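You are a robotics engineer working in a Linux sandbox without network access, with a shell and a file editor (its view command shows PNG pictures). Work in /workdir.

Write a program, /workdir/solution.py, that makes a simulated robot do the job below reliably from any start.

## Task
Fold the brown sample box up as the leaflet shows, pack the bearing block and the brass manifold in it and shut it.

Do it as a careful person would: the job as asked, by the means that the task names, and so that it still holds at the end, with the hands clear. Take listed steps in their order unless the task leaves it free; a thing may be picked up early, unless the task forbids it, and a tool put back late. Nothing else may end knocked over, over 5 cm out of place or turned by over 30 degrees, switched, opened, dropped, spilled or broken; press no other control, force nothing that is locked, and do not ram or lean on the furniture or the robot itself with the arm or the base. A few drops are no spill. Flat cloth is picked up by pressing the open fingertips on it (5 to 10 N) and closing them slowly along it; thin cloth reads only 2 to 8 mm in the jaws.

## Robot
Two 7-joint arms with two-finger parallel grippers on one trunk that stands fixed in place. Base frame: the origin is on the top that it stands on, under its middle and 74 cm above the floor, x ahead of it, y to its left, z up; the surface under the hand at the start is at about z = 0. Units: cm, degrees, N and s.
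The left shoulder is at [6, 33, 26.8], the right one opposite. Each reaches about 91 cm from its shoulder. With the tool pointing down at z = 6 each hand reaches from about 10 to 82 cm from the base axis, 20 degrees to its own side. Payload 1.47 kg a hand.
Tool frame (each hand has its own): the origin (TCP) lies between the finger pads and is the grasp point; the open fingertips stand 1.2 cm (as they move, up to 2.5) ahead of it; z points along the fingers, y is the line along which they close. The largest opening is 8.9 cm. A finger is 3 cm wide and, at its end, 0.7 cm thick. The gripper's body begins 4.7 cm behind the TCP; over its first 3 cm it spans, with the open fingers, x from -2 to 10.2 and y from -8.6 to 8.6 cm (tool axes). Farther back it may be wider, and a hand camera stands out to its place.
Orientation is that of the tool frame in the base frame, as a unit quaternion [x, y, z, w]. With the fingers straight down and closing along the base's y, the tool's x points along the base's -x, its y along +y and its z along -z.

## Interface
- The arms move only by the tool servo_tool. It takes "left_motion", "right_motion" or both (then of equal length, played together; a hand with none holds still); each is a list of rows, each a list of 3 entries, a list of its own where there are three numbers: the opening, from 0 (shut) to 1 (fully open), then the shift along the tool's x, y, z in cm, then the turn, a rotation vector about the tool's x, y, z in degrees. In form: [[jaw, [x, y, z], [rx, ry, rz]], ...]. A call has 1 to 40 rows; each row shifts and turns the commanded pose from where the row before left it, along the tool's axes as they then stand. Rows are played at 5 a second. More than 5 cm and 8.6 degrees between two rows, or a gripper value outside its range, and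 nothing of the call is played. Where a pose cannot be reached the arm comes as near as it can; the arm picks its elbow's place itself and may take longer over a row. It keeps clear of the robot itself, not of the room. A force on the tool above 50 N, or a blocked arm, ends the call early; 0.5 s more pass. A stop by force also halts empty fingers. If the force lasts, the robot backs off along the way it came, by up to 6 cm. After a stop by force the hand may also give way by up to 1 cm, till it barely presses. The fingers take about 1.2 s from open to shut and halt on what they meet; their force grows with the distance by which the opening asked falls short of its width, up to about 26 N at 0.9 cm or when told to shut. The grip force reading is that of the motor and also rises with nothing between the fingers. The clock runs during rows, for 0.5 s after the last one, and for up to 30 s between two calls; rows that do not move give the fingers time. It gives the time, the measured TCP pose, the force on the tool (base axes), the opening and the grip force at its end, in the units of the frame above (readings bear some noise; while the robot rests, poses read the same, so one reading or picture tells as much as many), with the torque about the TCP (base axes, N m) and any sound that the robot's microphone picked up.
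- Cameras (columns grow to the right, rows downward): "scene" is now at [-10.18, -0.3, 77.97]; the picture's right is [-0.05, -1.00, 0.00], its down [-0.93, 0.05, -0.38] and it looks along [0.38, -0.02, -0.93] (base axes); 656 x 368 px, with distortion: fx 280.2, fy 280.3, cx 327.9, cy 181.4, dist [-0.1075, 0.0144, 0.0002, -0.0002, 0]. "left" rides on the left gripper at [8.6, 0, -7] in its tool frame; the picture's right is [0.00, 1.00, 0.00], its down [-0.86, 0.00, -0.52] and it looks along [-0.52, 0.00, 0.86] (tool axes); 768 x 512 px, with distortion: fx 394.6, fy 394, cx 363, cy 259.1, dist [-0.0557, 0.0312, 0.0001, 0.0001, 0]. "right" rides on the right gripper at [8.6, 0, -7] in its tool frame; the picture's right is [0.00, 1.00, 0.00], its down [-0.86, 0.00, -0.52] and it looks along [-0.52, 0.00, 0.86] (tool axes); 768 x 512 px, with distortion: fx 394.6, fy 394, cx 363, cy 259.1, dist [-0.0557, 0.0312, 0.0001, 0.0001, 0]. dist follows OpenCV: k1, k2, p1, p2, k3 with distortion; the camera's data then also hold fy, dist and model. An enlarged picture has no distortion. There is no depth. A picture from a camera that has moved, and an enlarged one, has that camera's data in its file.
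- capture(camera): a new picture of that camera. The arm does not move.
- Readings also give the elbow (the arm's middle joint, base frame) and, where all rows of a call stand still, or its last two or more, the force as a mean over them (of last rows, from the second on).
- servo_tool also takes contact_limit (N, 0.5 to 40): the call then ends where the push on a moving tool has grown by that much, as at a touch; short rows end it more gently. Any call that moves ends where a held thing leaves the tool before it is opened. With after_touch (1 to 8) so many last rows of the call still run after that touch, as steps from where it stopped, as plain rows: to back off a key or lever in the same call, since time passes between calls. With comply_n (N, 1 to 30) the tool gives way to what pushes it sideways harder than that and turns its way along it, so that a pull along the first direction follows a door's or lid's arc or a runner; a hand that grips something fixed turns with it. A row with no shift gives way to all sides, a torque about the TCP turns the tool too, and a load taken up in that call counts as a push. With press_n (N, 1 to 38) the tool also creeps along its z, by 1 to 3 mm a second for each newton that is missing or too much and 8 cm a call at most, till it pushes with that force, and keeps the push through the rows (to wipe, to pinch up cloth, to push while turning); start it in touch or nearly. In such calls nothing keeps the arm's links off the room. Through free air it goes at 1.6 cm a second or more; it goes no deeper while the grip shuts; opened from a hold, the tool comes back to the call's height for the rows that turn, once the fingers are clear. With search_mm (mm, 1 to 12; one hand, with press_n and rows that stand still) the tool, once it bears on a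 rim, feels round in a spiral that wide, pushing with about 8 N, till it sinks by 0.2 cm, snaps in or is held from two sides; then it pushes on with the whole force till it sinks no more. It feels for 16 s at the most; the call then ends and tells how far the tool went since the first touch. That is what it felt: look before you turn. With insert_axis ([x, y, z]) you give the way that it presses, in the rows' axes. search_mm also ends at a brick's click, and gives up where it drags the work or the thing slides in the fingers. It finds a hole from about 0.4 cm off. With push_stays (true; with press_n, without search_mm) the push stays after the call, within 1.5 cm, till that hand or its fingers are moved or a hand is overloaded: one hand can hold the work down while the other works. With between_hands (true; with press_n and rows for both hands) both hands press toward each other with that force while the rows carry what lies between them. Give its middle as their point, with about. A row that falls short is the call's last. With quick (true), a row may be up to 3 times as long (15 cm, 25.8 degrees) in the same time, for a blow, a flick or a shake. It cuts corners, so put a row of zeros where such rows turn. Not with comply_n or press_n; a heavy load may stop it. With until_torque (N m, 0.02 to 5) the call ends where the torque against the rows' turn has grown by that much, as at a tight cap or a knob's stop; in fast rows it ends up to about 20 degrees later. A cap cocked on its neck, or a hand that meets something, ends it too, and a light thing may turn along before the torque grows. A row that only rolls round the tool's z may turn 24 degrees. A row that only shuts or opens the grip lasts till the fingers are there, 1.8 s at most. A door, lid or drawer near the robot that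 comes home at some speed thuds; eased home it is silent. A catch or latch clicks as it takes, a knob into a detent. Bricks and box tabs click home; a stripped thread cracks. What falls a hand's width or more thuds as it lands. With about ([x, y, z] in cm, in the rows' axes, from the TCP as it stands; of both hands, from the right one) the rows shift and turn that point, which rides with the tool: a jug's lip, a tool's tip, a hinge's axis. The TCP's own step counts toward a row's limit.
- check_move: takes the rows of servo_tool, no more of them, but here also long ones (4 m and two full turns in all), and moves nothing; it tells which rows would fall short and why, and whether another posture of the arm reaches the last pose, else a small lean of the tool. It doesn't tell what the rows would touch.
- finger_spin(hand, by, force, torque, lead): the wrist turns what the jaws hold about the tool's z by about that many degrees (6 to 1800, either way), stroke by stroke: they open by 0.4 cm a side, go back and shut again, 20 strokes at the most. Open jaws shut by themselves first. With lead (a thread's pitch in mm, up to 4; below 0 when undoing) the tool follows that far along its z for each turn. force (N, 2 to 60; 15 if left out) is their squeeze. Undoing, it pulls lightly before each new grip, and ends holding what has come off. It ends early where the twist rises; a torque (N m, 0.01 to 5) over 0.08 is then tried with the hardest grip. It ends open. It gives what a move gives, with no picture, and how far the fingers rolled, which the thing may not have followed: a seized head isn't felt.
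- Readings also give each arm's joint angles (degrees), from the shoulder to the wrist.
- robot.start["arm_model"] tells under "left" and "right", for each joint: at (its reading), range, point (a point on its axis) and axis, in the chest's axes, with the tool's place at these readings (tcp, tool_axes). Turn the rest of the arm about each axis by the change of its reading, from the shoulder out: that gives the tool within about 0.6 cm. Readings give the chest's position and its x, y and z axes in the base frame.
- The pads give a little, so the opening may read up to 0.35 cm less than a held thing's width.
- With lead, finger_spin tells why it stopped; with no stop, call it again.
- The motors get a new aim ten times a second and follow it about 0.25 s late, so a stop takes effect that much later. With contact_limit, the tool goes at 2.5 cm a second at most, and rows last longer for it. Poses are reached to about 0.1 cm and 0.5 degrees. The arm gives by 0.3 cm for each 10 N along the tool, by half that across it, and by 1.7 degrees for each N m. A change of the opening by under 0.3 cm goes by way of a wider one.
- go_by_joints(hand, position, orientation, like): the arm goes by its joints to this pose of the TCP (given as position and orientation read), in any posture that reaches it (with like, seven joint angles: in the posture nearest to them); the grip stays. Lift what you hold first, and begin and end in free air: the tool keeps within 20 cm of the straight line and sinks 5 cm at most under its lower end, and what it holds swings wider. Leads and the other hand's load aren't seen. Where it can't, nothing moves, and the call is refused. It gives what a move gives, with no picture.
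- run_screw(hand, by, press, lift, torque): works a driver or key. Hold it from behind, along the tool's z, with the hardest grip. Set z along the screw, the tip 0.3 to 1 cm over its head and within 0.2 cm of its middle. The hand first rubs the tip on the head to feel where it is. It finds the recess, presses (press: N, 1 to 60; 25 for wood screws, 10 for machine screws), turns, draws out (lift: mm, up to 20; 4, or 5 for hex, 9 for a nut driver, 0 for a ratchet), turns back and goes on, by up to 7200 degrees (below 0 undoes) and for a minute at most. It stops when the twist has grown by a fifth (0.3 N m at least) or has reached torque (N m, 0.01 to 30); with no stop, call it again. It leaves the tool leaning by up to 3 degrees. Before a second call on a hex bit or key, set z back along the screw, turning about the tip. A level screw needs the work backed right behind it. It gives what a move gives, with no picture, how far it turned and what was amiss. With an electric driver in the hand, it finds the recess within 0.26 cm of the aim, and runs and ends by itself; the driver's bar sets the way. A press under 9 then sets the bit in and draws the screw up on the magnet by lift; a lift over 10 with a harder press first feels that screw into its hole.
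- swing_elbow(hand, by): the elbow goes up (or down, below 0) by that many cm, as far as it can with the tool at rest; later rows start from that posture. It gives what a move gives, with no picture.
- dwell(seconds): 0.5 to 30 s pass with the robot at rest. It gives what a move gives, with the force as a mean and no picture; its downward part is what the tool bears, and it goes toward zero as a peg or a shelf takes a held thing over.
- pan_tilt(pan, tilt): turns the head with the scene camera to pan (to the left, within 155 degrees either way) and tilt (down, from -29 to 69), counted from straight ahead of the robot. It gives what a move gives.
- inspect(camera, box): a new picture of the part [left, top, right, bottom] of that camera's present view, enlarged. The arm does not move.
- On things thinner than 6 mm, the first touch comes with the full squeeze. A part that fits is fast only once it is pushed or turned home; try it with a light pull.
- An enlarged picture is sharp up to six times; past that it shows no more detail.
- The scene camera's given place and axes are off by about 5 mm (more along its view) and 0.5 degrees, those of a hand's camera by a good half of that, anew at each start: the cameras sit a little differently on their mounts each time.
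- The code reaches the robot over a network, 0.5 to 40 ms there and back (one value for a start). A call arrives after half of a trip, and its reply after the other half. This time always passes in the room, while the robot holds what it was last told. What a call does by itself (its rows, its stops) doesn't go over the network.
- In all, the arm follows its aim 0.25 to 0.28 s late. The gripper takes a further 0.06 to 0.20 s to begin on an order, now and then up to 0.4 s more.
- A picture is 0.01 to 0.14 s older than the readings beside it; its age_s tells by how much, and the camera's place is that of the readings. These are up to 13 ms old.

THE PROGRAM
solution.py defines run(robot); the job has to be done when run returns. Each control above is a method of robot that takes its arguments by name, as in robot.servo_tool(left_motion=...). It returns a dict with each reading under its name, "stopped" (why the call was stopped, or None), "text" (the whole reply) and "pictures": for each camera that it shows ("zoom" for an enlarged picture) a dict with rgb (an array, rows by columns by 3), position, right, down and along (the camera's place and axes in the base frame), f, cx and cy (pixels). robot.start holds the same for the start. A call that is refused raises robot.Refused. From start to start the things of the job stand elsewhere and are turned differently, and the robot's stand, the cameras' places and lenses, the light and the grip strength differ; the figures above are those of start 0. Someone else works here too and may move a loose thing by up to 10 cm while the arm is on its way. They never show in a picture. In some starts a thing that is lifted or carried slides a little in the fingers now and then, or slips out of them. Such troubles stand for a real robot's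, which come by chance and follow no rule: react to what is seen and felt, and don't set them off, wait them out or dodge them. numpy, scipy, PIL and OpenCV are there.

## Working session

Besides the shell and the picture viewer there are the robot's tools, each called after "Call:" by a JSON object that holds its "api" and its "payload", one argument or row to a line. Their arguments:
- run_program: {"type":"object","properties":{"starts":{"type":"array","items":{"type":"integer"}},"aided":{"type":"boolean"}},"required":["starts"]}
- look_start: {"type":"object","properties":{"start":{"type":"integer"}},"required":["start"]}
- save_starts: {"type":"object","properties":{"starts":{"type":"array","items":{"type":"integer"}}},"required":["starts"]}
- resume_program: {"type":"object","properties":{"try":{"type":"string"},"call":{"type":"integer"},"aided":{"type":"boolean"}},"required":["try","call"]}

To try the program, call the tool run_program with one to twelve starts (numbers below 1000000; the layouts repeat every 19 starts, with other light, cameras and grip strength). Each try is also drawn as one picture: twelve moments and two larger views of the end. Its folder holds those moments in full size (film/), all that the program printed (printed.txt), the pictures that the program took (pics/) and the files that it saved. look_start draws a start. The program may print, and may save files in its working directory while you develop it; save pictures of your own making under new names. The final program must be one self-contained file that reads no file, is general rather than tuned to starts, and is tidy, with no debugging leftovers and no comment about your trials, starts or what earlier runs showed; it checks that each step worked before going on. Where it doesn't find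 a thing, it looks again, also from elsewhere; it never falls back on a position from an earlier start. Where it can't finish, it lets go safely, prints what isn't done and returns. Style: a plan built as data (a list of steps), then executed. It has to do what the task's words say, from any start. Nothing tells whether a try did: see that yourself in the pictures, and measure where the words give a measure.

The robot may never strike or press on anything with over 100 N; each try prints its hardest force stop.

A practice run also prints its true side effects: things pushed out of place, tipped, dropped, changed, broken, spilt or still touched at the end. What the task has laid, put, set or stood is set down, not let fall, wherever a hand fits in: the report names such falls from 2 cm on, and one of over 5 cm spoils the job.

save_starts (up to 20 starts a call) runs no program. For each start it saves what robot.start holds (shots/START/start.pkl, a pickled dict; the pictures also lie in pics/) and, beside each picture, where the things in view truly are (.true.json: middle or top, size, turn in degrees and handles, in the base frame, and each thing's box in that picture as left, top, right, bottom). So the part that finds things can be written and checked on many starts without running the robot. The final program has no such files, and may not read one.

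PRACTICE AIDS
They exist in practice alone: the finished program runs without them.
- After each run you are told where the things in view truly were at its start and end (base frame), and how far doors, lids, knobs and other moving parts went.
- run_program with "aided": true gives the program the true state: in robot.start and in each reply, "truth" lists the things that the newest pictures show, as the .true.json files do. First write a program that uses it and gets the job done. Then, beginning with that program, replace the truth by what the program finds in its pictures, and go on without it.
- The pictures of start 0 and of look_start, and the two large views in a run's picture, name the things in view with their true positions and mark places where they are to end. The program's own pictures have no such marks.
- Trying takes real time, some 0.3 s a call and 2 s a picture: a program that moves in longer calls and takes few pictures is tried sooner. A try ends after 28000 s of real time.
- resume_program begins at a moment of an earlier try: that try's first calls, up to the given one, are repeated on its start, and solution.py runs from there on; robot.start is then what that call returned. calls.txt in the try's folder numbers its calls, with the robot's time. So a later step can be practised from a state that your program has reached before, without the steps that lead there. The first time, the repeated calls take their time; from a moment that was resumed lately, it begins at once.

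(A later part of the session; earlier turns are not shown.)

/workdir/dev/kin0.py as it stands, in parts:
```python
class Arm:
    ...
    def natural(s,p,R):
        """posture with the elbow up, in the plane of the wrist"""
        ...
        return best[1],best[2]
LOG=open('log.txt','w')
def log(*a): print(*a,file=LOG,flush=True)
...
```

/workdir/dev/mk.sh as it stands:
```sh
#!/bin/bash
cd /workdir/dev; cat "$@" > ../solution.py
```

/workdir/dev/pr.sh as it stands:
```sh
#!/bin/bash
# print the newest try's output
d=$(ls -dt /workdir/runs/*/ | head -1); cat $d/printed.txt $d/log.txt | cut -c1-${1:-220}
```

```bash
cd /workdir/dev; cat > lib1.py <<'EOF'
import cv2, numpy as np, time, pickle
from scipy.spatial.transform import Rotation as Rot
np.set_printoptions(precision=2,suppress=True,linewidth=160)
LOG=open('log.txt','w')
def log(*a): print(*a,file=LOG,flush=True)
def unit(v):
    v=np.asarray(v,float); return v/np.linalg.norm(v)
def Rz(a): return Rot.from_euler('z',a,degrees=True).as_matrix()
def Rax(ax,a): return Rot.from_rotvec(unit(ax)*np.radians(a)).as_matrix()
def frame(z,x):
    z=unit(z); x=np.asarray(x,float); x=unit(x-z*(x@z)); return np.column_stack([x,np.cross(z,x),z])
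def hv(a): return np.array([np.cos(np.radians(a)),np.sin(np.radians(a)),0])
def down(cam_az,lean=0,toward=0):
    """tool down, camera at azimuth cam_az, its body leaning by lean towards azimuth toward"""
    return Rax(hv(toward+90),lean)@frame([0,0,-1],hv(cam_az))
def sind(a): return np.sin(np.radians(a))
def cosd(a): return np.cos(np.radians(a))
TIP=np.array([0,0,2.45])
HANDS=('left','right')
class Bot:
    def __init__(s,robot):
        s.r=robot; s.last=robot.start; s.cmd={}
        s.jaw={h:min(1,max(0,robot.start[h+'_gripper_width']/8.89)) for h in HANDS}
        s.arm={h:Arm(robot.start,h) for h in HANDS}
        for h in HANDS:
            if s.jaw[h]<0.02: s.jaw[h]=0.
            s.sync(h)
        s.o=np.zeros(3); s.B=np.eye(3); s.k=0
    def setbox(s,c,yaw): s.o=np.array([c[0],c[1],0.]); s.B=Rz(yaw); s.yaw=yaw
    def W(s,p,R,pt=TIP): 
        Q=s.B@R; return s.o+s.B@np.asarray(p,float)-Q@np.asarray(pt,float),Q
    def sync(s,h,load=False):
        p,R=s.pose(h)
        if load: p=p-s.F(h)*0.02
        s.cmd[h]=(p,R)
    def pose(s,h): return np.array(s.last[h+'_position'],float),Rot.from_quat(s.last[h+'_orientation']).as_matrix()
    def F(s,h): return np.array(s.last[h+'_contact_force'])
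    def q(s,h): return np.array(s.last[h+'_joint angles'])
    def rows(s,h,way,step=4.0,turn=8.0):
        p,R=s.cmd[h]; out=[]
        for w in way:
            q,Q=np.asarray(w[0],float),w[1]; j=w[2] if len(w)>2 and w[2] is not None else s.jaw[h]
            rv=Rot.from_matrix(R.T@Q).as_rotvec()
            n=max(1,int(np.ceil(max(np.linalg.norm(q-p)/step,np.degrees(np.linalg.norm(rv))/turn)-1e-6)))
            d=(q-p)/n; dR=Rot.from_rotvec(rv/n).as_matrix()
            for i in range(n):
                out.append([float(j),(R.T@d).tolist(),np.degrees(rv/n).tolist()]); R=R@dR
            p=q; s.jaw[h]=j
        s.cmd[h]=(p,R)
        return out
    def both(s,ways,step=4.0,turn=8.0,rest=0,**kw):
        rows={h:s.rows(h,w,step,turn) for h,w in ways.items()}
        n=max(len(r) for r in rows.values())+rest
        for h in rows: rows[h]+=[[float(s.jaw[h]),[0,0,0],[0,0,0]]]*(n-len(rows[h]))
        for i in range(0,n,40):
            s.last=s.r.servo_tool(**{h+'_motion':r[i:i+40] for h,r in rows.items()},**kw)
            extra=[l for l in s.last['text'].split('\n') if not l.startswith(('time','left_','right_','chest','head','left joints','right joints'))]
            if extra: log('   >>',' | '.join(extra)[:330])
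            if s.last['stopped']:
                for h in rows: s.sync(h,True)
                break
        for h in rows:
            if 'press_n' in kw or 'comply_n' in kw: s.sync(h,True)
        return s.last
    def move(s,h,way,step=4.0,turn=8.0,**kw): return s.both({h:way},step,turn,**kw)
    def shift(s,h,d,step=4.0,**kw): p,R=s.cmd[h]; return s.move(h,[(p+s.B@np.array(d,float),R)],step,**kw)
    def goto(s,h,p,R,like=None):
        if like is None:
            like,e=s.arm[h].natural(p,R)
            if e>0.1: log('IK fails',p,e)
        s.last=s.r.go_by_joints(hand=h,position=[float(a) for a in p],orientation=Rot.from_matrix(R).as_quat().tolist(),like=[float(a) for a in like])
        s.cmd[h]=(np.array(p,float),R)
        if s.last['stopped']: log('STOP',h,s.last['stopped']); s.sync(h)
    def grip(s,h,j): return s.move(h,[(*s.cmd[h],j)])
    def show(s,h,tag='',q=False):
        p,R=s.pose(h); c,C=s.cmd[h]
        log(tag,h[0],'t',s.last['time'],'tip',s.B.T@(p+R@TIP-s.o),'err',s.B.T@(p-c),'%.1f'%np.degrees(Rot.from_matrix(R.T@C).magnitude()),'F',s.B.T@s.F(h),'w',s.last[h+'_gripper_width'],s.q(h).round().astype(int) if q else '')
    def pic(s,cam,name=None,box=None):
        r=s.r.capture(camera=cam) if box is None else s.r.inspect(camera=cam,box=box)
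        p=r['pictures'][cam if box is None else 'zoom']; s.seen=r
        if name:
            cv2.imwrite(name+'.png',p['rgb'][:,:,::-1]); pickle.dump(dict(p,truth=r.get('truth')),open(name+'.pkl','wb'))
        return p
    def truth(s,r=None):
        return {t['name'].replace('brown sample ',''):t for t in (r or s.seen).get('truth',[])}
    def angles(s,cam='scene',tag='',update=False):
        T={}
        for c in cam.split(): s.k+=1; s.pic(c,'p%02d'%s.k); T.update(s.truth())
        b=T.get('box')
        if b and update: s.setbox(b['centre'],b['yaw'])
        log('  [%d]'%s.k,tag,b and (b['centre'],b['yaw'],b['tilt']),' '.join('%s=%g'%(''.join(w[0] for w in k[4:].split()),t['now']) for k,t in T.items() if 'now' in t and k.startswith('box') and abs(t['now'])>0.4))
        return T
EOF
python3 - <<'EOF'
s=open('kin0.py').read()
s=s[:s.index("LOG=open")]
open('kin0.py','w').write(s)
EOF
cat > sheet.py <<'EOF'
import sys,cv2,glob,os,numpy as np
d=max(glob.glob('/workdir/runs/*/'),key=os.path.getmtime)
a=sys.argv[1:]
if a and a[0].startswith('r'): d=glob.glob('/workdir/runs/%s_*/'%a[0][1:])[0]; a=a[1:]
ims=[]
for k in a:
    im=cv2.imread(d+('p%02d.png'%int(k) if k.isdigit() else k+'.png'))
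    w=600 if len(a)<=4 else 450
    im=cv2.resize(im,(w,int(w*im.shape[0]/im.shape[1])),interpolation=cv2.INTER_AREA)
    im=cv2.copyMakeBorder(im,0,max(0,w*2//3-im.shape[0]),0,0,0)[:w*2//3]
    cv2.putText(im,k,(5,22),0,0.7,(0,255,255),2); ims.append(im)
n=2 if len(a)<=4 else 3
while len(ims)%n: ims.append(ims[0]*0)
cv2.imwrite('/workdir/v/a.png',np.vstack([np.hstack(ims[i:i+n]) for i in range(0,len(ims),n)]))
EOF
cat > e4.py <<'EOF'
def run(robot):
    b=Bot(robot); T=b.angles(update=True)
    b.both({h:[(*b.cmd[h],0)] for h in HANDS})
    RL=down(0,25,110); RR=down(-90,0,0)
    b.goto('left',*b.W([-1,8,25],RL)); b.show('left',q=1)
    b.move('left',[b.W([-2,6,2],RL)]); b.show('left',q=1)
    b.move('left',[b.W([-2,6,-0.5],RL)],contact_limit=5); b.show('left')
    b.shift('left',[0,0,-0.3],rest=2); b.show('left')
    b.goto('right',*b.W([12,-14,25],RR)); b.show('right',q=1)
    b.move('right',[b.W([15.3,-3,10],RR),b.W([15.3,-3,1],RR)],rest=2); b.show('right',q=1)
    b.move('right',[b.W([15.3,-3,-0.5],RR)],contact_limit=3); b.show('right')
    b.shift('right',[0,0,0.06],rest=2); b.show('right')
    b.shift('right',[-1.5,0,0],0.3,contact_limit=4); b.show('right'); b.angles('right')
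    b.shift('right',[-0.1,0,0],rest=2); b.show('right')
    p0=b.B.T@(b.cmd['right'][0]-b.o)-TIP
    for a in (4,8,12,20,30,45):
        r=5.25
        b.move('right',[b.W(p0+[r*(cosd(a)-1),0,r*sind(a)],RR)],0.3,rest=2); b.show('right',a); b.angles('right')
EOF
./mk.sh lib1.py kin0.py e4.py
```

```text
(no output)
```

Call:
{"api": "run_program", "payload": {
  "starts": [13],
  "aided": true
}}

```text
start 13: the program ran to its end; ended at 36 s after 25 calls; force stops 0; side effects: sb box is still touched; picture: runs/008_start13/film.png
truly, at the start (base frame, cm): brown sample box middle [15.6, -2.5, 0.2], turned 7.0 degrees; bearing block middle [56.1, -35.2, 0.9], turned -60.0 degrees; brown sample box inside top [15.6, -2.4, 0.3], turned 7.0 degrees; brass manifold middle [26.1, 29.0, 0.9], turned -147.0 degrees; leaflet middle [44.9, 3.0, 13.3], turned -92.0 degrees; brown sample box right back ear middle [25.6, 9.5, 0.2], turned to 0.0 degrees (shut 90.0, open 0.0); stapler arm middle [39.5, -30.9, 4.1], turned to -0.0 degrees (shut 0.0, open 9.0); brown sample box right side middle [26.9, -1.1, 0.2], turned to -0.0 degrees (shut 90.0, open 0.0); brown sample box right front ear middle [28.2, -11.8, 0.2], turned to -0.0 degrees (shut 90.0, open 0.0); brown sample box right lid wing middle [23.1, 20.2, 0.2], turned to 0.0 degrees (shut 90.0, open 0.0); stapler middle [39.5, -31.0, 1.6], turned 77.0 degrees; brown sample box back wall middle [14.2, 8.3, 0.2], turned to -0.0 degrees (shut 90.0, open 0.0); brown sample box inner wall middle [17.7, -19.5, 0.2], turned to -0.0 degrees (shut 90.0, open 0.0); brown sample box wall top middle [17.3, -16.5, 0.2], turned to -0.0 degrees (shut 90.0, open 0.0); brown sample box front wall middle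 [16.9, -13.4, 0.2], turned to -0.0 degrees (shut 90.0, open 0.0); brown sample box lid middle [12.9, 18.6, 0.2], turned to 0.0 degrees (shut 90.0, open 0.0)
truly, at the end (base frame, cm): brown sample box middle [14.9, -2.5, 0.2], turned 6.0 degrees; brown sample box inside top [14.9, -2.4, 0.3], turned 6.0 degrees; brass manifold middle [26.1, 29.0, 0.9], turned -147.0 degrees; brown sample box back wall middle [13.8, 8.3, 0.2], turned to 0.0 degrees (shut 90.0, open 0.0); brown sample box right side middle [26.2, -1.4, 0.2], turned to 0.1 degrees (shut 90.0, open 0.0); brown sample box right front ear middle [27.3, -12.1, 0.2], turned to 0.0 degrees (shut 90.0, open 0.0); brown sample box left back ear middle [2.4, 7.0, 0.2], turned to 0.1 degrees (shut 90.0, open 0.0); brown sample box left side middle [3.5, -3.7, 0.2], turned to 0.1 degrees (shut 90.0, open 0.0); brown sample box right back ear middle [25.1, 9.3, 0.2], turned to 0.0 degrees (shut 90.0, open 0.0); brown sample box lid middle [12.7, 18.7, 0.2], turned to -0.0 degrees (shut 90.0, open 0.0); brown sample box front wall middle [16.0, -13.4, 0.2], turned to 0.0 degrees (shut 90.0, open 0.0); leaflet middle [44.9, 3.0, 13.3], turned -92.0 degrees; brown sample box left lid wing middle [2.4, 17.9, 0.2], turned to 0.0 degrees (shut 90.0, open 0.0); brown sample box wall top middle [16.3, -16.5, 0.2], turned to -0.0 degrees (shut 90.0, open 0.0); brown sample box right lid wing middle [22.9, 20.1, 0.2], turned to 0.0 degrees (shut 90.0, open 0.0); brown sample box left front ear middle [4.6, -14.4, 0.2], turned to -0.0 degrees (shut 90.0, open 0.0)
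truly, parts that move: brown sample box right back ear turns from 90 (shut) to 0 (open) degrees: 0 at the start, 0 to 0 on the way, 0 at the end; stapler arm turns from 0 (shut) to 9 (open) degrees: -0 at the start, -0 to -0 on the way, -0 at the end; brown sample box right side turns from 90 (shut) to 0 (open) degrees: -0 at the start, -0 to 0.1 on the way, 0.1 at the end; brown sample box right front ear turns from 90 (shut) to 0 (open) degrees: -0 at the start, -0 to -0 on the way, 0 at the end; brown sample box right lid wing turns from 90 (shut) to 0 (open) degrees: 0 at the start, 0 to 0 on the way, 0 at the end; brown sample box back wall turns from 90 (shut) to 0 (open) degrees: -0 at the start, -0 to -0 on the way, 0 at the end; brown sample box inner wall turns from 90 (shut) to 0 (open) degrees: -0 at the start, -0 to -0 on the way, -0 at the end; brown sample box wall top turns from 90 (shut) to 0 (open) degrees: -0 at the start, -0 to -0 on the way, -0 at the end
```

```bash
cd /workdir/dev; ./pr.sh 270 | head -42
```

```text
  [1]  ([15.6, -2.5, 0.2], 7.0, 0) 
 l t 7.3 tip [-1.    8.03 25.02] err [-0.01  0.03  0.02] 0.2 F [0.02 1.   0.3 ] w 0.0 [ 82 -65  -1 163 -10  58  92]
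 l t 9.9 tip [-2.11  6.01  1.95] err [-0.11 -0.   -0.05] 0.3 F [ 0.19 -0.12 -1.1 ] w 0.0 [ 139  -55  -83  173 -109   50  156]
   >> stopped in row 1 (left hand): the force on the tool changed by as much as was asked; the commanded pose now lies on the row's line, as far along as the tool got
 l t 11.4 tip [-2.07  5.98  0.65] err [0.   0.03 0.03] 0.0 F [0.16 1.29 1.6 ] w 0.0 
 l t 12.6 tip [-2.05  5.97  0.56] err [0.02 0.02 0.24] 0.2 F [0.27 2.18 7.2 ] w 0.0 
 r t 18.3 tip [ 12.02 -14.    25.03] err [0.01 0.   0.03] 0.2 F [ 0.71  0.01 -0.5 ] w 0.0 [ 35 -37   3 142   2  75 119]
 r t 20.8 tip [15.23 -2.98  1.01] err [-0.07  0.03  0.01] 0.3 F [-0.3   0.04  0.  ] w 0.0 [ 35   7  14 146  -4  27 135]
   >> stopped in row 1 (right hand): the force on the tool changed by as much as was asked; the commanded pose now lies on the row's line, as far along as the tool got
 r t 22.1 tip [15.24 -3.02 -0.02] err [0.   0.   0.01] 0.0 F [0.01 0.1  0.4 ] w 0.0 
 r t 23.3 tip [15.24 -3.02 -0.02] err [ 0.    0.   -0.05] 0.0 F [ 0.55 -0.47  0.5 ] w 0.0 
   >> stopped in row 5 (right hand): the force on the tool changed by as much as was asked; the commanded pose now lies on the row's line, as far along as the tool got
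 r t 24.9 tip [14.26 -2.98  0.  ] err [-0.02  0.    0.01] 0.0 F [-1.08  0.23  0.3 ] w 0.0 
  [2]  ([14.9, -2.5, 0.2], 6.0, 0) 
 r t 26.1 tip [14.21 -2.98 -0.04] err [ 0.03  0.   -0.03] 0.0 F [ 0.57 -0.27  1.1 ] w 0.0 
4 r t 27.4 tip [14.19 -2.98  0.3 ] err [ 0.01 -0.01 -0.06] 0.4 F [ 0.16  0.48 -0.4 ] w 0.0 
  [3]  ([14.9, -2.5, 0.2], 6.0, 0) 
8 r t 28.8 tip [14.2  -2.98  0.69] err [ 0.06  0.   -0.03] 0.4 F [ 0.1  -0.01  0.8 ] w 0.0 
  [4]  ([14.9, -2.5, 0.2], 6.0, 0) 
12 r t 30.2 tip [14.1  -2.94  1.08] err [ 0.03  0.04 -0.01] 0.4 F [-0.46 -0.45  0.9 ] w 0.0 
  [5]  ([14.9, -2.5, 0.2], 6.0, 0) 
20 r t 31.8 tip [13.94 -3.    1.77] err [ 0.07 -0.03 -0.02] 0.4 F [ 0.56 -1.18  0.1 ] w 0.0 
  [6]  ([14.9, -2.5, 0.2], 6.0, 0) 
30 r t 33.5 tip [13.47 -2.99  2.59] err [-0.02 -0.01 -0.03] 0.4 F [-0.05  1.22 -0.7 ] w 0.0 
  [7]  ([14.9, -2.5, 0.2], 6.0, 0) 
45 r t 35.5 tip [12.67 -2.98  3.72] err [ 0.01 -0.    0.01] 0.4 F [ 0.25  0.37 -0.1 ] w 0.0 
  [8]  ([14.9, -2.5, 0.2], 6.0, 0) 
```

```bash
cd /workdir/dev; cat ../runs/008_start13/calls.txt | head -8; cat > e4.py <<'EOF'
def run(robot):
    b=Bot(robot); T=b.angles('right',update=True)
    b.shift('left',[0,0,-0.5],rest=2); b.show('left')
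    h='right'
    def attempt(name,R,pt,jaw,z0=0.03):
        b.angles('right',update=True)
        b.move(h,[(*b.W([14.6,-3,3],R,pt),jaw)]); b.move(h,[b.W([14.6,-3,z0],R,pt)],rest=2); b.show(h,name)
        b.move(h,[b.W([13.75,-3,z0],R,pt)],0.3,rest=2); b.show(h,'push'); b.show('left')
        for x,z in ((13.65,0.3),(13.55,0.7),(13.35,1.3)):
            b.move(h,[b.W([x,-3,z],R,pt)],0.15,rest=2); b.show(h,'lift'); b.angles('right')
        b.move(h,[b.W([16,-3,3],R,pt)]); b.angles('right','released')
    R=down(-90)
    b.goto('right',*b.W([12,-14,25],R)); b.move(h,[b.W([14.6,-3,6],R)])
    attempt('back',R,[0,0.65,2.45] if (R@[0,1,0])[0]<0 else [0,-0.65,2.45],0)
    R=down(-90,15,0); sg=1 if (R@[0,1,0])[0]>0 else -1
    attempt('pad',R,[0,sg*1.5,2.35],3/8.89,0.2)
    R=down(0)
    attempt('side',R,[-1.5,0,2.45],0)
EOF
./mk.sh lib1.py kin0.py e4.py
```

```text
1 0.1 s capture
2 2.0 s servo_tool
3 7.3 s go_by_joints
4 9.9 s servo_tool
5 11.4 s servo_tool
6 12.6 s servo_tool
7 18.3 s go_by_joints
8 20.8 s servo_tool
```

Call:
{"api": "resume_program", "payload": {
  "try": "008_start13",
  "call": 6,
  "aided": true
}}

```text
start 13: the program ran to its end; ended at 51 s after 40 calls; force stops 0; side effects: sb box is still touched; picture: runs/009_start13/film.png
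truly, at the start (base frame, cm): brown sample box middle [15.6, -2.5, 0.2], turned 7.0 degrees; bearing block middle [56.1, -35.2, 0.9], turned -60.0 degrees; brown sample box inside top [15.6, -2.4, 0.3], turned 7.0 degrees; brass manifold middle [26.1, 29.0, 0.9], turned -147.0 degrees; leaflet middle [44.9, 3.0, 13.3], turned -92.0 degrees; brown sample box right back ear middle [25.6, 9.5, 0.2], turned to 0.0 degrees (shut 90.0, open 0.0); stapler arm middle [39.5, -30.9, 4.1], turned to -0.0 degrees (shut 0.0, open 9.0); brown sample box right side middle [26.9, -1.1, 0.2], turned to -0.0 degrees (shut 90.0, open 0.0); brown sample box right front ear middle [28.2, -11.8, 0.2], turned to -0.0 degrees (shut 90.0, open 0.0); brown sample box right lid wing middle [23.1, 20.2, 0.2], turned to 0.0 degrees (shut 90.0, open 0.0); stapler middle [39.5, -31.0, 1.6], turned 77.0 degrees; brown sample box back wall middle [14.2, 8.3, 0.2], turned to -0.0 degrees (shut 90.0, open 0.0); brown sample box inner wall middle [17.7, -19.5, 0.2], turned to -0.0 degrees (shut 90.0, open 0.0); brown sample box wall top middle [17.3, -16.5, 0.2], turned to -0.0 degrees (shut 90.0, open 0.0); brown sample box front wall middle [16.9, -13.4, 0.2], turned to -0.0 degrees (shut 90.0, open 0.0); brown sample box lid middle [12.9, 18.6, 0.2], turned to 0.0 degrees (shut 90.0, open 0.0)
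truly, at the end (base frame, cm): brown sample box middle [15.2, -2.9, 0.2], turned 6.0 degrees; brown sample box inside top [15.2, -2.7, 0.3], turned 6.0 degrees; brass manifold middle [26.1, 29.0, 0.9], turned -147.0 degrees; brown sample box back wall middle [14.1, 8.0, 0.2], turned to 0.1 degrees (shut 90.0, open 0.0); brown sample box right side middle [26.5, -1.7, 0.2], turned to 0.0 degrees (shut 90.0, open 0.0); brown sample box left back ear middle [2.8, 6.7, 0.2], turned to 0.1 degrees (shut 90.0, open 0.0); brown sample box right front ear middle [27.6, -12.4, 0.2], turned to -0.0 degrees (shut 90.0, open 0.0); brown sample box left side middle [3.8, -4.0, 0.2], turned to 0.1 degrees (shut 90.0, open 0.0); leaflet middle [46.0, 3.0, 13.3], turned -90.0 degrees; brown sample box right back ear middle [25.5, 9.0, 0.2], turned to 0.1 degrees (shut 90.0, open 0.0); brown sample box lid middle [13.1, 18.4, 0.2], turned to -0.1 degrees (shut 90.0, open 0.0); brown sample box left lid wing middle [2.8, 17.7, 0.2], turned to 0.0 degrees (shut 90.0, open 0.0); brown sample box front wall middle [16.3, -13.7, 0.2], turned to -0.0 degrees (shut 90.0, open 0.0); brown sample box right lid wing middle [23.3, 19.7, 0.2], turned to -0.0 degrees (shut 90.0, open 0.0); brown sample box left front ear middle [4.9, -14.7, 0.2], turned to -0.0 degrees (shut 90.0, open 0.0); brown sample box wall top middle [16.6, -16.8, 0.2], turned to -0.0 degrees (shut 90.0, open 0.0)
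truly, parts that move: brown sample box right back ear turns from 90 (shut) to 0 (open) degrees: 0 at the start, 0 to 0.1 on the way, 0.1 at the end; stapler arm turns from 0 (shut) to 9 (open) degrees: -0 at the start, -0 to -0 on the way, -0 at the end; brown sample box right side turns from 90 (shut) to 0 (open) degrees: -0 at the start, -0 to 13.5 on the way, 0 at the end; brown sample box right front ear turns from 90 (shut) to 0 (open) degrees: -0 at the start, -0 to -0 on the way, -0 at the end; brown sample box right lid wing turns from 90 (shut) to 0 (open) degrees: 0 at the start, 0 to 0 on the way, -0 at the end; brown sample box back wall turns from 90 (shut) to 0 (open) degrees: -0 at the start, -0 to 0.1 on the way, 0.1 at the end; brown sample box inner wall turns from 90 (shut) to 0 (open) degrees: -0 at the start, -0 to -0 on the way, -0 at the end; brown sample box wall top turns from 90 (shut) to 0 (open) degrees: -0 at the start, -0 to -0 on the way, -0 at the end
```

```bash
cd /workdir/dev; ./pr.sh 270 | head -42
```

```text
  [1]  ([15.6, -2.6, 0.2], 7.0, 0) 
 l t 13.8 tip [-2.05  6.07  0.5 ] err [0.02 0.01 0.45] 0.2 F [ 2.27  6.17 22.6 ] w 0.0 
  [2]  ([15.6, -2.6, 0.2], 7.0, 0) 
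back r t 23.1 tip [15.3  -3.08 -0.01] err [ 0.04 -0.08 -0.04] 0.2 F [0.76 0.41 0.6 ] w 0.01 
push r t 24.6 tip [14.66 -3.09  0.11] err [ 0.24 -0.1   0.08] 0.5 F [ 5.14 -1.64  0.1 ] w 0.01 
 l t 24.6 tip [-2.09  5.99  0.51] err [-0.02 -0.07  0.45] 0.4 F [ 1.78  4.62 23.  ] w 0.0 
lift r t 26.0 tip [14.61 -3.12  0.32] err [ 0.29 -0.12  0.02] 0.5 F [ 5.06 -3.14 -0.7 ] w 0.01 
  [3]  ([15.5, -2.6, 0.2], 7.0, 0) rs=3.5
lift r t 27.5 tip [14.51 -3.14  0.73] err [ 0.29 -0.14  0.03] 0.5 F [ 6.74 -2.54 -2.  ] w 0.01 
  [4]  ([15.5, -2.7, 0.2], 7.0, 0) rs=7.6
lift r t 29.5 tip [14.05 -2.96  1.31] err [0.04 0.04 0.01] 0.2 F [-0.82 -0.1   0.7 ] w 0.01 
  [5]  ([15.4, -2.7, 0.2], 7.0, 0) 
  [6] released ([15.4, -2.7, 0.2], 7.0, 0) 
  [7]  ([15.4, -2.7, 0.2], 7.0, 0) 
pad r t 32.4 tip [13.18 -2.96  0.56] err [0.05 0.04 0.07] 0.2 F [ 0.21  0.88 -0.1 ] w 2.99 
push r t 33.9 tip [12.55 -2.98  0.57] err [0.26 0.02 0.08] 0.5 F [ 5.24 -0.84  0.8 ] w 3.11 
 l t 33.9 tip [-1.97  6.02  0.48] err [-0.11 -0.12  0.43] 0.5 F [-0.65  3.71 21.4 ] w 0.0 
lift r t 35.0 tip [12.52 -3.02  0.62] err [ 0.33 -0.01  0.03] 0.5 F [ 6.23 -0.97  0.5 ] w 3.11 
  [8]  ([15.4, -2.7, 0.2], 7.0, 0) rs=0.7
lift r t 36.6 tip [12.4  -3.14  1.01] err [ 0.31 -0.14  0.02] 0.5 F [ 6.54 -1.71 -0.8 ] w 3.11 
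  [9]  ([15.3, -2.8, 0.2], 6.0, 0) rs=4.5
lift r t 38.5 tip [12.25 -3.14  1.61] err [ 0.35 -0.13  0.02] 0.7 F [ 7.55 -1.73 -0.9 ] w 3.15 
  [10]  ([15.3, -2.8, 0.2], 6.0, 0) rs=10.9
  [11] released ([15.3, -2.8, 0.2], 6.0, 0) 
  [12]  ([15.3, -2.8, 0.2], 6.0, 0) 
side r t 43.6 tip [16.02 -3.03  0.  ] err [-0.09 -0.02 -0.03] 0.3 F [-0.01  0.91  0.1 ] w 0.0 
push r t 45.1 tip [15.63 -3.05  0.14] err [ 0.36 -0.06  0.11] 0.6 F [ 6.22 -1.06 -0.2 ] w 0.0 
 l t 45.1 tip [-2.04  6.02  0.5 ] err [-0.18 -0.16  0.44] 0.6 F [-2.07  1.32 20.6 ] w 0.0 
lift r t 46.4 tip [15.6  -3.08  0.37] err [ 0.42 -0.07  0.07] 0.6 F [ 7.57 -3.51 -0.8 ] w 0.0 
  [13]  ([15.3, -2.8, 0.2], 6.0, 0) rs=3.8
lift r t 48.0 tip [15.54 -3.1   0.73] err [ 0.46 -0.1   0.03] 0.6 F [ 6.74 -1.91 -1.8 ] w 0.0 
  [14]  ([15.2, -2.8, 0.2], 6.0, 0) rs=7.6
lift r t 50.0 tip [15.34 -3.1   1.37] err [ 0.46 -0.1   0.07] 0.8 F [ 7.3  -2.28 -2.  ] w 0.0 
  [15]  ([15.2, -2.8, 0.2], 6.0, 0) rs=13.5
  [16] released ([15.2, -2.9, 0.2], 6.0, 0) 
```

```bash
cd /workdir/dev; cat > e4.py <<'EOF'
def run(robot):
    b=Bot(robot); T=b.angles('right',update=True)
    b.shift('left',[0,0,-0.5],rest=2); b.show('left')
    h='right'
    R=down(-90,15,0); sg=1 if (R@[0,1,0])[0]>0 else -1; pt=[0,-sg*0.65,2.45]
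    b.goto('right',*b.W([12,-14,25],R)); b.move(h,[b.W([14.6,-3,6],R)])
    z0=0.33
    b.move(h,[b.W([14.6,-3,z0],R,pt)],rest=2); b.show(h)
    R=down(-90,8,0); z0=0.15
    b.move(h,[b.W([14.6,-3,z0],R,pt)],rest=2); b.show(h)
    b.move(h,[b.W([13.7,-3,z0],R,pt)],0.3,rest=2); b.show(h,'push')
    for x,z,l in ((13.6,0.4,8),(13.45,0.8,12),(13.2,1.2,20),(12.8,1.5,25),(12,1.6,25)):
        R=down(-90,l,0)
        b.move(h,[b.W([x,-3,z],R,pt)],0.15,turn=2,rest=2); b.show(h,'lift'); b.angles('right')
    def arc(a,r=3.6): return b.W([8.65+r*cosd(a)+0.15*sind(a),-3,0.15+r*sind(a)-0.15*cosd(a)],down(-90,max(0,25-0.3*max(0,a-45)),0),pt)
    lo=25
    for a in (45,70,90,110,130,150):
        b.move(h,[arc(x) for x in range(lo,a+1,5)],rest=4); b.show(h,a); b.angles('right')
        lo=max(20,a-80)
        b.move(h,[arc(x) for x in range(a,lo-1,-10)],rest=4); b.show(h,lo); b.angles('right','released')
    b.last=robot.dwell(seconds=10); b.angles('right','10 s')
    b.last=robot.dwell(seconds=30); b.angles('right','40 s')
EOF
./mk.sh lib1.py kin0.py e4.py
```

```text
(no output)
```

Call:
{"api": "resume_program", "payload": {
  "try": "008_start13",
  "call": 6,
  "aided": true
}}

```text
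start 13: the program ran to its end; ended at 118 s after 45 calls; force stops 0; side effects: sb box is still touched; picture: runs/010_start13/film.png
truly, at the start (base frame, cm): brown sample box middle [15.6, -2.5, 0.2], turned 7.0 degrees; bearing block middle [56.1, -35.2, 0.9], turned -60.0 degrees; brown sample box inside top [15.6, -2.4, 0.3], turned 7.0 degrees; brass manifold middle [26.1, 29.0, 0.9], turned -147.0 degrees; leaflet middle [44.9, 3.0, 13.3], turned -92.0 degrees; brown sample box right back ear middle [25.6, 9.5, 0.2], turned to 0.0 degrees (shut 90.0, open 0.0); stapler arm middle [39.5, -30.9, 4.1], turned to -0.0 degrees (shut 0.0, open 9.0); brown sample box right side middle [26.9, -1.1, 0.2], turned to -0.0 degrees (shut 90.0, open 0.0); brown sample box right front ear middle [28.2, -11.8, 0.2], turned to -0.0 degrees (shut 90.0, open 0.0); brown sample box right lid wing middle [23.1, 20.2, 0.2], turned to 0.0 degrees (shut 90.0, open 0.0); stapler middle [39.5, -31.0, 1.6], turned 77.0 degrees; brown sample box back wall middle [14.2, 8.3, 0.2], turned to -0.0 degrees (shut 90.0, open 0.0); brown sample box inner wall middle [17.7, -19.5, 0.2], turned to -0.0 degrees (shut 90.0, open 0.0); brown sample box wall top middle [17.3, -16.5, 0.2], turned to -0.0 degrees (shut 90.0, open 0.0); brown sample box front wall middle [16.9, -13.4, 0.2], turned to -0.0 degrees (shut 90.0, open 0.0); brown sample box lid middle [12.9, 18.6, 0.2], turned to 0.0 degrees (shut 90.0, open 0.0)
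truly, at the end (base frame, cm): brown sample box middle [15.6, -2.7, 0.2], turned 7.0 degrees; bearing block middle [56.1, -35.2, 0.9], turned -60.0 degrees; brown sample box inside top [15.5, -2.5, 0.3], turned 7.0 degrees; brown sample box back wall middle [14.2, 8.1, 0.2], turned to 0.1 degrees (shut 90.0, open 0.0); brown sample box right side middle [26.9, -1.3, 0.2], turned to 0.0 degrees (shut 90.0, open 0.0); brown sample box right front ear middle [28.2, -11.9, 0.2], turned to -0.0 degrees (shut 90.0, open 0.0); brown sample box left back ear middle [2.9, 6.5, 0.2], turned to 0.2 degrees (shut 90.0, open 0.0); brown sample box left side middle [4.2, -4.1, 0.2], turned to 0.1 degrees (shut 90.0, open 0.0); brown sample box right back ear middle [25.5, 9.4, 0.2], turned to 0.1 degrees (shut 90.0, open 0.0); brown sample box lid middle [12.9, 18.5, 0.2], turned to -0.1 degrees (shut 90.0, open 0.0); brown sample box front wall middle [16.9, -13.6, 0.2], turned to -0.0 degrees (shut 90.0, open 0.0); brown sample box wall top middle [17.3, -16.6, 0.2], turned to -0.0 degrees (shut 90.0, open 0.0); brown sample box left lid wing middle [2.6, 17.5, 0.2], turned to 0.0 degrees (shut 90.0, open 0.0); leaflet middle [45.0, 3.0, 13.3], turned -91.0 degrees; brown sample box inner wall middle [17.7, -19.6, 0.2], turned to -0.0 degrees (shut 90.0, open 0.0); brown sample box right lid wing middle [23.1, 20.1, 0.2], turned to -0.0 degrees (shut 90.0, open 0.0)
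truly, parts that move: brown sample box right back ear turns from 90 (shut) to 0 (open) degrees: 0 at the start, 0 to 0.1 on the way, 0.1 at the end; stapler arm turns from 0 (shut) to 9 (open) degrees: -0 at the start, -0 to -0 on the way, -0 at the end; brown sample box right side turns from 90 (shut) to 0 (open) degrees: -0 at the start, -0 to -0 on the way, 0 at the end; brown sample box right front ear turns from 90 (shut) to 0 (open) degrees: -0 at the start, -0 to -0 on the way, -0 at the end; brown sample box right lid wing turns from 90 (shut) to 0 (open) degrees: 0 at the start, 0 to 0 on the way, -0 at the end; brown sample box back wall turns from 90 (shut) to 0 (open) degrees: -0 at the start, -0 to 0.1 on the way, 0.1 at the end; brown sample box inner wall turns from 90 (shut) to 0 (open) degrees: -0 at the start, -0 to -0 on the way, -0 at the end; brown sample box wall top turns from 90 (shut) to 0 (open) degrees: -0 at the start, -0 to -0 on the way, -0 at the end
```

```bash
cd /workdir/dev; ./pr.sh 270 | head -52
```

```text
  [1]  ([15.6, -2.6, 0.2], 7.0, 0) 
 l t 13.8 tip [-2.05  6.07  0.5 ] err [0.02 0.01 0.45] 0.2 F [ 2.17  6.18 22.6 ] w 0.0 
 r t 22.4 tip [15.24 -2.99  0.09] err [ 0.01  0.01 -0.07] 0.3 F [-0.01 -0.1   0.9 ] w 0.01 
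 r t 23.6 tip [15.26 -3.08  0.06] err [ 0.03 -0.09  0.  ] 0.2 F [-0.28  1.04 -0.8 ] w 0.01 
push r t 25.1 tip [14.46 -2.98  0.18] err [0.11 0.02 0.12] 0.1 F [ 1.76 -0.42  3.3 ] w 0.01 
lift r t 26.4 tip [14.22 -3.07  0.28] err [-0.02 -0.07 -0.03] 0.2 F [ 0.42  0.15 -0.4 ] w 0.01 
  [2]  ([15.6, -2.6, 0.2], 7.0, 0) 
lift r t 28.0 tip [14.1  -3.02  0.66] err [ 0.01 -0.01 -0.  ] 0.4 F [ 0.26  0.47 -1.1 ] w 0.01 
  [3]  ([15.6, -2.6, 0.2], 7.0, 0) 
lift r t 29.7 tip [13.77 -3.04  1.02] err [-0.04 -0.04  0.04] 0.1 F [-0.69 -0.72 -0.3 ] w 0.01 
  [4]  ([15.6, -2.6, 0.2], 7.0, 0) 
lift r t 31.3 tip [13.41 -3.    1.25] err [ 0.02 -0.    0.02] 0.1 F [0.72 0.11 0.2 ] w 0.01 
  [5]  ([15.6, -2.6, 0.2], 7.0, 0) 
lift r t 33.5 tip [12.58 -3.01  1.32] err [-0.01 -0.01 -0.01] 0.1 F [-0.45 -0.35  0.1 ] w 0.01 
  [6]  ([15.6, -2.6, 0.2], 7.0, 0) 
45 r t 35.9 tip [11.88 -2.95  2.31] err [-0.01  0.05 -0.01] 0.1 F [ 0.38 -0.15 -0.8 ] w 0.01 
  [7]  ([15.6, -2.6, 0.2], 7.0, 0) 
20 r t 37.8 tip [12.51 -2.99  1.24] err [-0.05  0.02 -0.02] 0.1 F [-0.4   0.05 -0.4 ] w 0.01 
  [8] released ([15.6, -2.6, 0.2], 7.0, 0) 
70 r t 41.4 tip [10.65 -3.05  3.31] err [ 0.   -0.05  0.03] 0.2 F [ 0.73 -0.59 -1.  ] w 0.01 
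  [9]  ([15.6, -2.6, 0.2], 7.0, 0) 
20 r t 44.0 tip [12.68 -3.03  0.98] err [ 0.   -0.02  0.01] 0.2 F [ 0.44 -0.56  0.3 ] w 0.01 
  [10] released ([15.6, -2.6, 0.2], 7.0, 0) 
90 r t 48.4 tip [ 9.46 -3.03  3.64] err [ 0.02 -0.01  0.02] 0.3 F [0.13 1.09 0.2 ] w 0.01 
  [11]  ([15.6, -2.6, 0.2], 7.0, 0) 
20 r t 51.3 tip [12.57 -3.04  1.01] err [-0.11 -0.03  0.04] 0.3 F [-0.22 -0.17  0.8 ] w 0.01 
  [12] released ([15.6, -2.7, 0.2], 7.0, 0) 
110 r t 56.5 tip [ 8.21 -2.97  3.51] err [ 0.01  0.02 -0.01] 0.3 F [ 0.94  0.29 -0.4 ] w 0.01 
  [13]  ([15.6, -2.7, 0.2], 7.0, 0) 
30 r t 59.7 tip [12.37 -2.97  1.55] err [-0.06  0.02  0.  ] 0.1 F [ 0.05 -0.41  0.1 ] w 0.01 
  [14] released ([15.6, -2.7, 0.2], 7.0, 0) 
130 r t 65.2 tip [ 6.99 -3.09  3.  ] err [-0.1  -0.09 -0.  ] 0.2 F [ 1.2  -0.05  0.1 ] w 0.01 
  [15]  ([15.6, -2.7, 0.2], 7.0, 0) 
50 r t 68.4 tip [11.58 -3.07  2.52] err [-0.1  -0.07 -0.03] 0.3 F [ 0.04  0.3  -0.5 ] w 0.01 
  [16] released ([15.6, -2.7, 0.2], 7.0, 0) 
150 r t 74.0 tip [ 6.14 -3.04  2.11] err [-0.11 -0.04  0.03] 0.1 F [0.46 0.45 0.1 ] w 0.01 
  [17]  ([15.6, -2.7, 0.2], 7.0, 0) 
70 r t 77.2 tip [10.56 -3.05  3.36] err [-0.09 -0.05  0.08] 0.2 F [0.25 0.37 0.6 ] w 0.01 
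  [18] released ([15.6, -2.7, 0.2], 7.0, 0) 
  [19] 10 s ([15.6, -2.7, 0.2], 7.0, 0) 
  [20] 40 s ([15.6, -2.7, 0.2], 7.0, 0) 
```

```bash
cd /workdir/dev; cat > e4.py <<'EOF'
def run(robot):
    b=Bot(robot); T=b.angles('right',update=True)
    b.shift('left',[0,0,-0.5],rest=2); b.show('left')
    h='right'; Y=-4
    R=down(180); pt=[1.5,0,2.45]
    b.goto('right',*b.W([12,-14,25],R)); b.move(h,[b.W([14.6,Y,6],R,pt)]); b.show(h,q=1)
    z0=0.03
    b.move(h,[b.W([14.6,Y,z0],R,pt)],rest=2); b.show(h)
    b.move(h,[b.W([13.7,Y,z0],R,pt)],0.3,rest=2); b.show(h,'push')
    for x,z,l in ((13.6,0.4,0),(13.45,0.8,4),(13.2,1.2,10),(12.8,1.5,15),(12,1.6,15)):
        R=down(180,l,0)
        b.move(h,[b.W([x,Y,z],R,pt)],0.15,turn=2,rest=6); b.show(h,'lift'); b.angles('right')
    def arc(a,r=3.6): return b.W([8.65+r*cosd(a)+0.15*sind(a),Y,0.15+r*sind(a)-0.15*cosd(a)],down(180,max(0,15-0.3*max(0,a-45)),0),pt)
    lo=25
    for a in (45,70,90,110,130,150):
        b.move(h,[arc(x) for x in range(lo,a+1,5)],rest=10); b.show(h,a); b.angles('right')
        lo=max(20,a-80)
        b.move(h,[arc(x) for x in range(a,lo-1,-10)],rest=4); b.show(h,lo); b.angles('right','released')
    b.last=robot.dwell(seconds=10); b.angles('right','10 s')
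    b.last=robot.dwell(seconds=30); b.angles('right','40 s')
EOF
./mk.sh lib1.py kin0.py e4.py
```

```text
(no output)
```

Call:
{"api": "resume_program", "payload": {
  "try": "008_start13",
  "call": 6,
  "aided": true
}}

```text
start 13: the program ran to its end; ended at 124 s after 44 calls; force stops 0; side effects: sb box is still touched; picture: runs/011_start13/film.png
truly, at the start (base frame, cm): brown sample box middle [15.6, -2.5, 0.2], turned 7.0 degrees; bearing block middle [56.1, -35.2, 0.9], turned -60.0 degrees; brown sample box inside top [15.6, -2.4, 0.3], turned 7.0 degrees; brass manifold middle [26.1, 29.0, 0.9], turned -147.0 degrees; leaflet middle [44.9, 3.0, 13.3], turned -92.0 degrees; brown sample box right back ear middle [25.6, 9.5, 0.2], turned to 0.0 degrees (shut 90.0, open 0.0); stapler arm middle [39.5, -30.9, 4.1], turned to -0.0 degrees (shut 0.0, open 9.0); brown sample box right side middle [26.9, -1.1, 0.2], turned to -0.0 degrees (shut 90.0, open 0.0); brown sample box right front ear middle [28.2, -11.8, 0.2], turned to -0.0 degrees (shut 90.0, open 0.0); brown sample box right lid wing middle [23.1, 20.2, 0.2], turned to 0.0 degrees (shut 90.0, open 0.0); stapler middle [39.5, -31.0, 1.6], turned 77.0 degrees; brown sample box back wall middle [14.2, 8.3, 0.2], turned to -0.0 degrees (shut 90.0, open 0.0); brown sample box inner wall middle [17.7, -19.5, 0.2], turned to -0.0 degrees (shut 90.0, open 0.0); brown sample box wall top middle [17.3, -16.5, 0.2], turned to -0.0 degrees (shut 90.0, open 0.0); brown sample box front wall middle [16.9, -13.4, 0.2], turned to -0.0 degrees (shut 90.0, open 0.0); brown sample box lid middle [12.9, 18.6, 0.2], turned to 0.0 degrees (shut 90.0, open 0.0)
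truly, at the end (base frame, cm): brown sample box middle [15.3, -2.8, 0.2], turned 6.0 degrees; brown sample box inside top [15.3, -2.7, 0.3], turned 6.0 degrees; brown sample box back wall middle [14.1, 8.0, 0.2], turned to 0.1 degrees (shut 90.0, open 0.0); brown sample box right side middle [26.6, -1.6, 0.2], turned to 0.0 degrees (shut 90.0, open 0.0); brown sample box right front ear middle [27.7, -12.3, 0.2], turned to -0.0 degrees (shut 90.0, open 0.0); brown sample box left back ear middle [2.8, 6.7, 0.2], turned to 0.2 degrees (shut 90.0, open 0.0); brown sample box left side middle [3.9, -4.0, 0.2], turned to 0.2 degrees (shut 90.0, open 0.0); brown sample box right back ear middle [25.5, 9.1, 0.2], turned to 0.1 degrees (shut 90.0, open 0.0); brown sample box lid middle [13.0, 18.4, 0.2], turned to -0.1 degrees (shut 90.0, open 0.0); brown sample box front wall middle [16.4, -13.7, 0.2], turned to -0.0 degrees (shut 90.0, open 0.0); brown sample box left lid wing middle [2.7, 17.6, 0.2], turned to 0.0 degrees (shut 90.0, open 0.0); brown sample box wall top middle [16.8, -16.8, 0.2], turned to -0.0 degrees (shut 90.0, open 0.0); leaflet middle [44.9, 3.0, 13.3], turned -92.0 degrees; brown sample box inner wall middle [17.1, -19.8, 0.2], turned to -0.0 degrees (shut 90.0, open 0.0); brown sample box right lid wing middle [23.3, 19.8, 0.2], turned to -0.0 degrees (shut 90.0, open 0.0); brown sample box left front ear middle [5.1, -14.7, 0.2], turned to -0.0 degrees (shut 90.0, open 0.0)
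truly, parts that move: brown sample box right back ear turns from 90 (shut) to 0 (open) degrees: 0 at the start, 0 to 0.1 on the way, 0.1 at the end; stapler arm turns from 0 (shut) to 9 (open) degrees: -0 at the start, -0 to -0 on the way, -0 at the end; brown sample box right side turns from 90 (shut) to 0 (open) degrees: -0 at the start, -0 to 10.9 on the way, 0 at the end; brown sample box right front ear turns from 90 (shut) to 0 (open) degrees: -0 at the start, -0 to -0 on the way, -0 at the end; brown sample box right lid wing turns from 90 (shut) to 0 (open) degrees: 0 at the start, 0 to 0 on the way, -0 at the end; brown sample box back wall turns from 90 (shut) to 0 (open) degrees: -0 at the start, -0 to 0.2 on the way, 0.1 at the end; brown sample box inner wall turns from 90 (shut) to 0 (open) degrees: -0 at the start, -0 to -0 on the way, -0 at the end; brown sample box wall top turns from 90 (shut) to 0 (open) degrees: -0 at the start, -0 to -0 on the way, -0 at the end
```

```bash
cd /workdir/dev; ./pr.sh 270 | head -52
```

```text
  [1]  ([15.6, -2.6, 0.2], 7.0, 0) 
 l t 13.8 tip [-2.05  6.07  0.5 ] err [0.02 0.01 0.45] 0.2 F [ 2.27  6.17 22.6 ] w 0.0 
 r t 16.6 tip [16.08 -3.97  5.97] err [-0.01  0.04 -0.03] 0.3 F [-0.37 -0.56  0.4 ] w 0.01 [  46   -1    2  145    0   36 -140]
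 r t 17.9 tip [16.12 -3.94  0.  ] err [ 0.02  0.06 -0.03] 0.2 F [-0.67  0.28  1.7 ] w 0.01 
push r t 19.4 tip [15.56 -4.09  0.08] err [ 0.35 -0.09  0.05] 0.4 F [ 6.01 -1.95 -0.8 ] w 0.01 
lift r t 21.8 tip [15.45 -4.14  0.44] err [ 0.33 -0.13  0.04] 0.5 F [ 6.32 -3.5  -1.2 ] w 0.01 
  [2]  ([15.4, -2.7, 0.2], 7.0, 0) rs=4.4
lift r t 23.9 tip [15.28 -4.14  0.67] err [ 0.31 -0.14 -0.02] 0.6 F [ 5.07 -3.04 -0.9 ] w 0.01 
  [3]  ([15.3, -2.7, 0.2], 7.0, 0) rs=7.6
lift r t 26.3 tip [15.07 -4.11  0.99] err [ 0.38 -0.12  0.06] 0.5 F [ 6.06 -2.36 -1.4 ] w 0.01 
  [4]  ([15.3, -2.8, 0.2], 6.0, 0) rs=10.9
lift r t 28.7 tip [14.23 -3.96  1.07] err [-0.02  0.05 -0.04] 0.2 F [-0.3   0.84 -0.1 ] w 0.01 
  [5]  ([15.2, -2.8, 0.2], 6.0, 0) 
lift r t 31.6 tip [13.42 -3.96  1.13] err [-0.04  0.05 -0.08] 0.2 F [ 0.92  0.9  -0.2 ] w 0.01 
  [6]  ([15.2, -2.8, 0.2], 6.0, 0) 
45 r t 35.2 tip [12.79 -4.    2.13] err [ 0.03  0.01 -0.07] 0.2 F [ 0.98  0.59 -0.2 ] w 0.01 
  [7]  ([15.2, -2.8, 0.2], 6.0, 0) 
20 r t 37.2 tip [13.45 -4.03  1.09] err [ 0.02 -0.03 -0.05] 0.2 F [ 0.03 -0.61  0.  ] w 0.01 
  [8] released ([15.2, -2.8, 0.2], 6.0, 0) 
70 r t 42.0 tip [11.52 -3.96  3.18] err [ 0.01  0.04 -0.1 ] 0.1 F [ 0.2  -0.02 -0.8 ] w 0.01 
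  [9]  ([15.2, -2.8, 0.2], 6.0, 0) 
20 r t 44.5 tip [13.62 -3.95  0.77] err [ 0.08  0.05 -0.08] 0.3 F [-0.17  0.22  0.  ] w 0.01 
  [10] released ([15.2, -2.8, 0.2], 6.0, 0) 
90 r t 50.1 tip [10.29 -3.98  3.64] err [-0.    0.02 -0.07] 0.1 F [ 0.19 -0.12 -0.3 ] w 0.01 
  [11]  ([15.2, -2.8, 0.2], 6.0, 0) 
20 r t 53.0 tip [13.53 -4.02  0.8 ] err [ 0.01 -0.02 -0.06] 0.3 F [ 1.04 -0.53 -0.5 ] w 0.01 
  [12] released ([15.2, -2.8, 0.2], 6.0, 0) 
110 r t 59.4 tip [ 9.06 -3.94  3.52] err [ 0.02  0.05 -0.06] 0.3 F [ 0.94 -0.52 -0.4 ] w 0.01 
  [13]  ([15.2, -2.8, 0.2], 6.0, 0) 
30 r t 62.6 tip [13.31 -3.98  1.37] err [ 0.01  0.02 -0.06] 0.2 F [-0.48 -0.65  0.7 ] w 0.01 
  [14] released ([15.2, -2.8, 0.2], 6.0, 0) 
130 r t 69.3 tip [ 8.01 -3.96  2.9 ] err [ 0.06  0.04 -0.1 ] 0.2 F [-0.26 -0.47  0.5 ] w 0.01 
  [15]  ([15.2, -2.8, 0.2], 6.0, 0) 
50 r t 72.5 tip [12.46 -3.89  2.39] err [-0.09  0.1  -0.07] 0.2 F [ 0.62 -0.68  1.5 ] w 0.01 
  [16] released ([15.2, -2.8, 0.2], 6.0, 0) 
150 r t 79.3 tip [ 7.12 -4.01  1.97] err [ 0.02 -0.01 -0.11] 0.2 F [0.84 0.3  0.3 ] w 0.01 
  [17]  ([15.3, -2.8, 0.2], 6.0, 0) 
70 r t 82.4 tip [11.56 -3.91  3.3 ] err [0.05 0.09 0.02] 0.1 F [ 0.08 -1.02 -0.9 ] w 0.01 
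  [18] released ([15.3, -2.8, 0.2], 6.0, 0) 
  [19] 10 s ([15.3, -2.8, 0.2], 6.0, 0) 
  [20] 40 s ([15.3, -2.8, 0.2], 6.0, 0) 
```

```bash
cd /workdir/dev; cat > e4.py <<'EOF'
def run(robot):
    b=Bot(robot); T=b.angles('right',update=True)
    b.shift('left',[0,0,-0.6],rest=2); b.show('left')
    h='right'
    def attempt(name,R,pt,jaw,Y,z0,push,top):
        b.angles('right',update=True)
        b.move(h,[(*b.W([14.6,Y,3],R,pt),jaw)]); b.move(h,[b.W([14.6,Y,z0],R,pt)],rest=1); b.show(h,name)
        b.move(h,[b.W([13.9-push,Y,z0],R,pt)],0.5); b.show(h,'push')
        b.move(h,[b.W([8.65+(5.25-push)*cosd(a),Y,z0+(5.25-push*0.4)*sind(a)],R,pt) for a in range(5,top+1,5)],rest=4); b.show(h,'lift'); b.angles('right')
        b.move(h,[b.W([15,Y,6],R,pt)]); T=b.angles('right','released')
        return T['box right side']['now']
    R=down(-90,6,0); sg=1 if (R@[0,1,0])[0]>0 else -1
    b.goto('right',*b.W([12,-14,25],R)); b.move(h,[b.W([14.6,3,8],R)])
    for top in (15,25,40,60):
        a=attempt('pad',R,[0,sg*2,2.3],4/8.89,4,0.03,0.7,top)
        if a>2: break
EOF
./mk.sh lib1.py kin0.py e4.py
```

```text
(no output)
```

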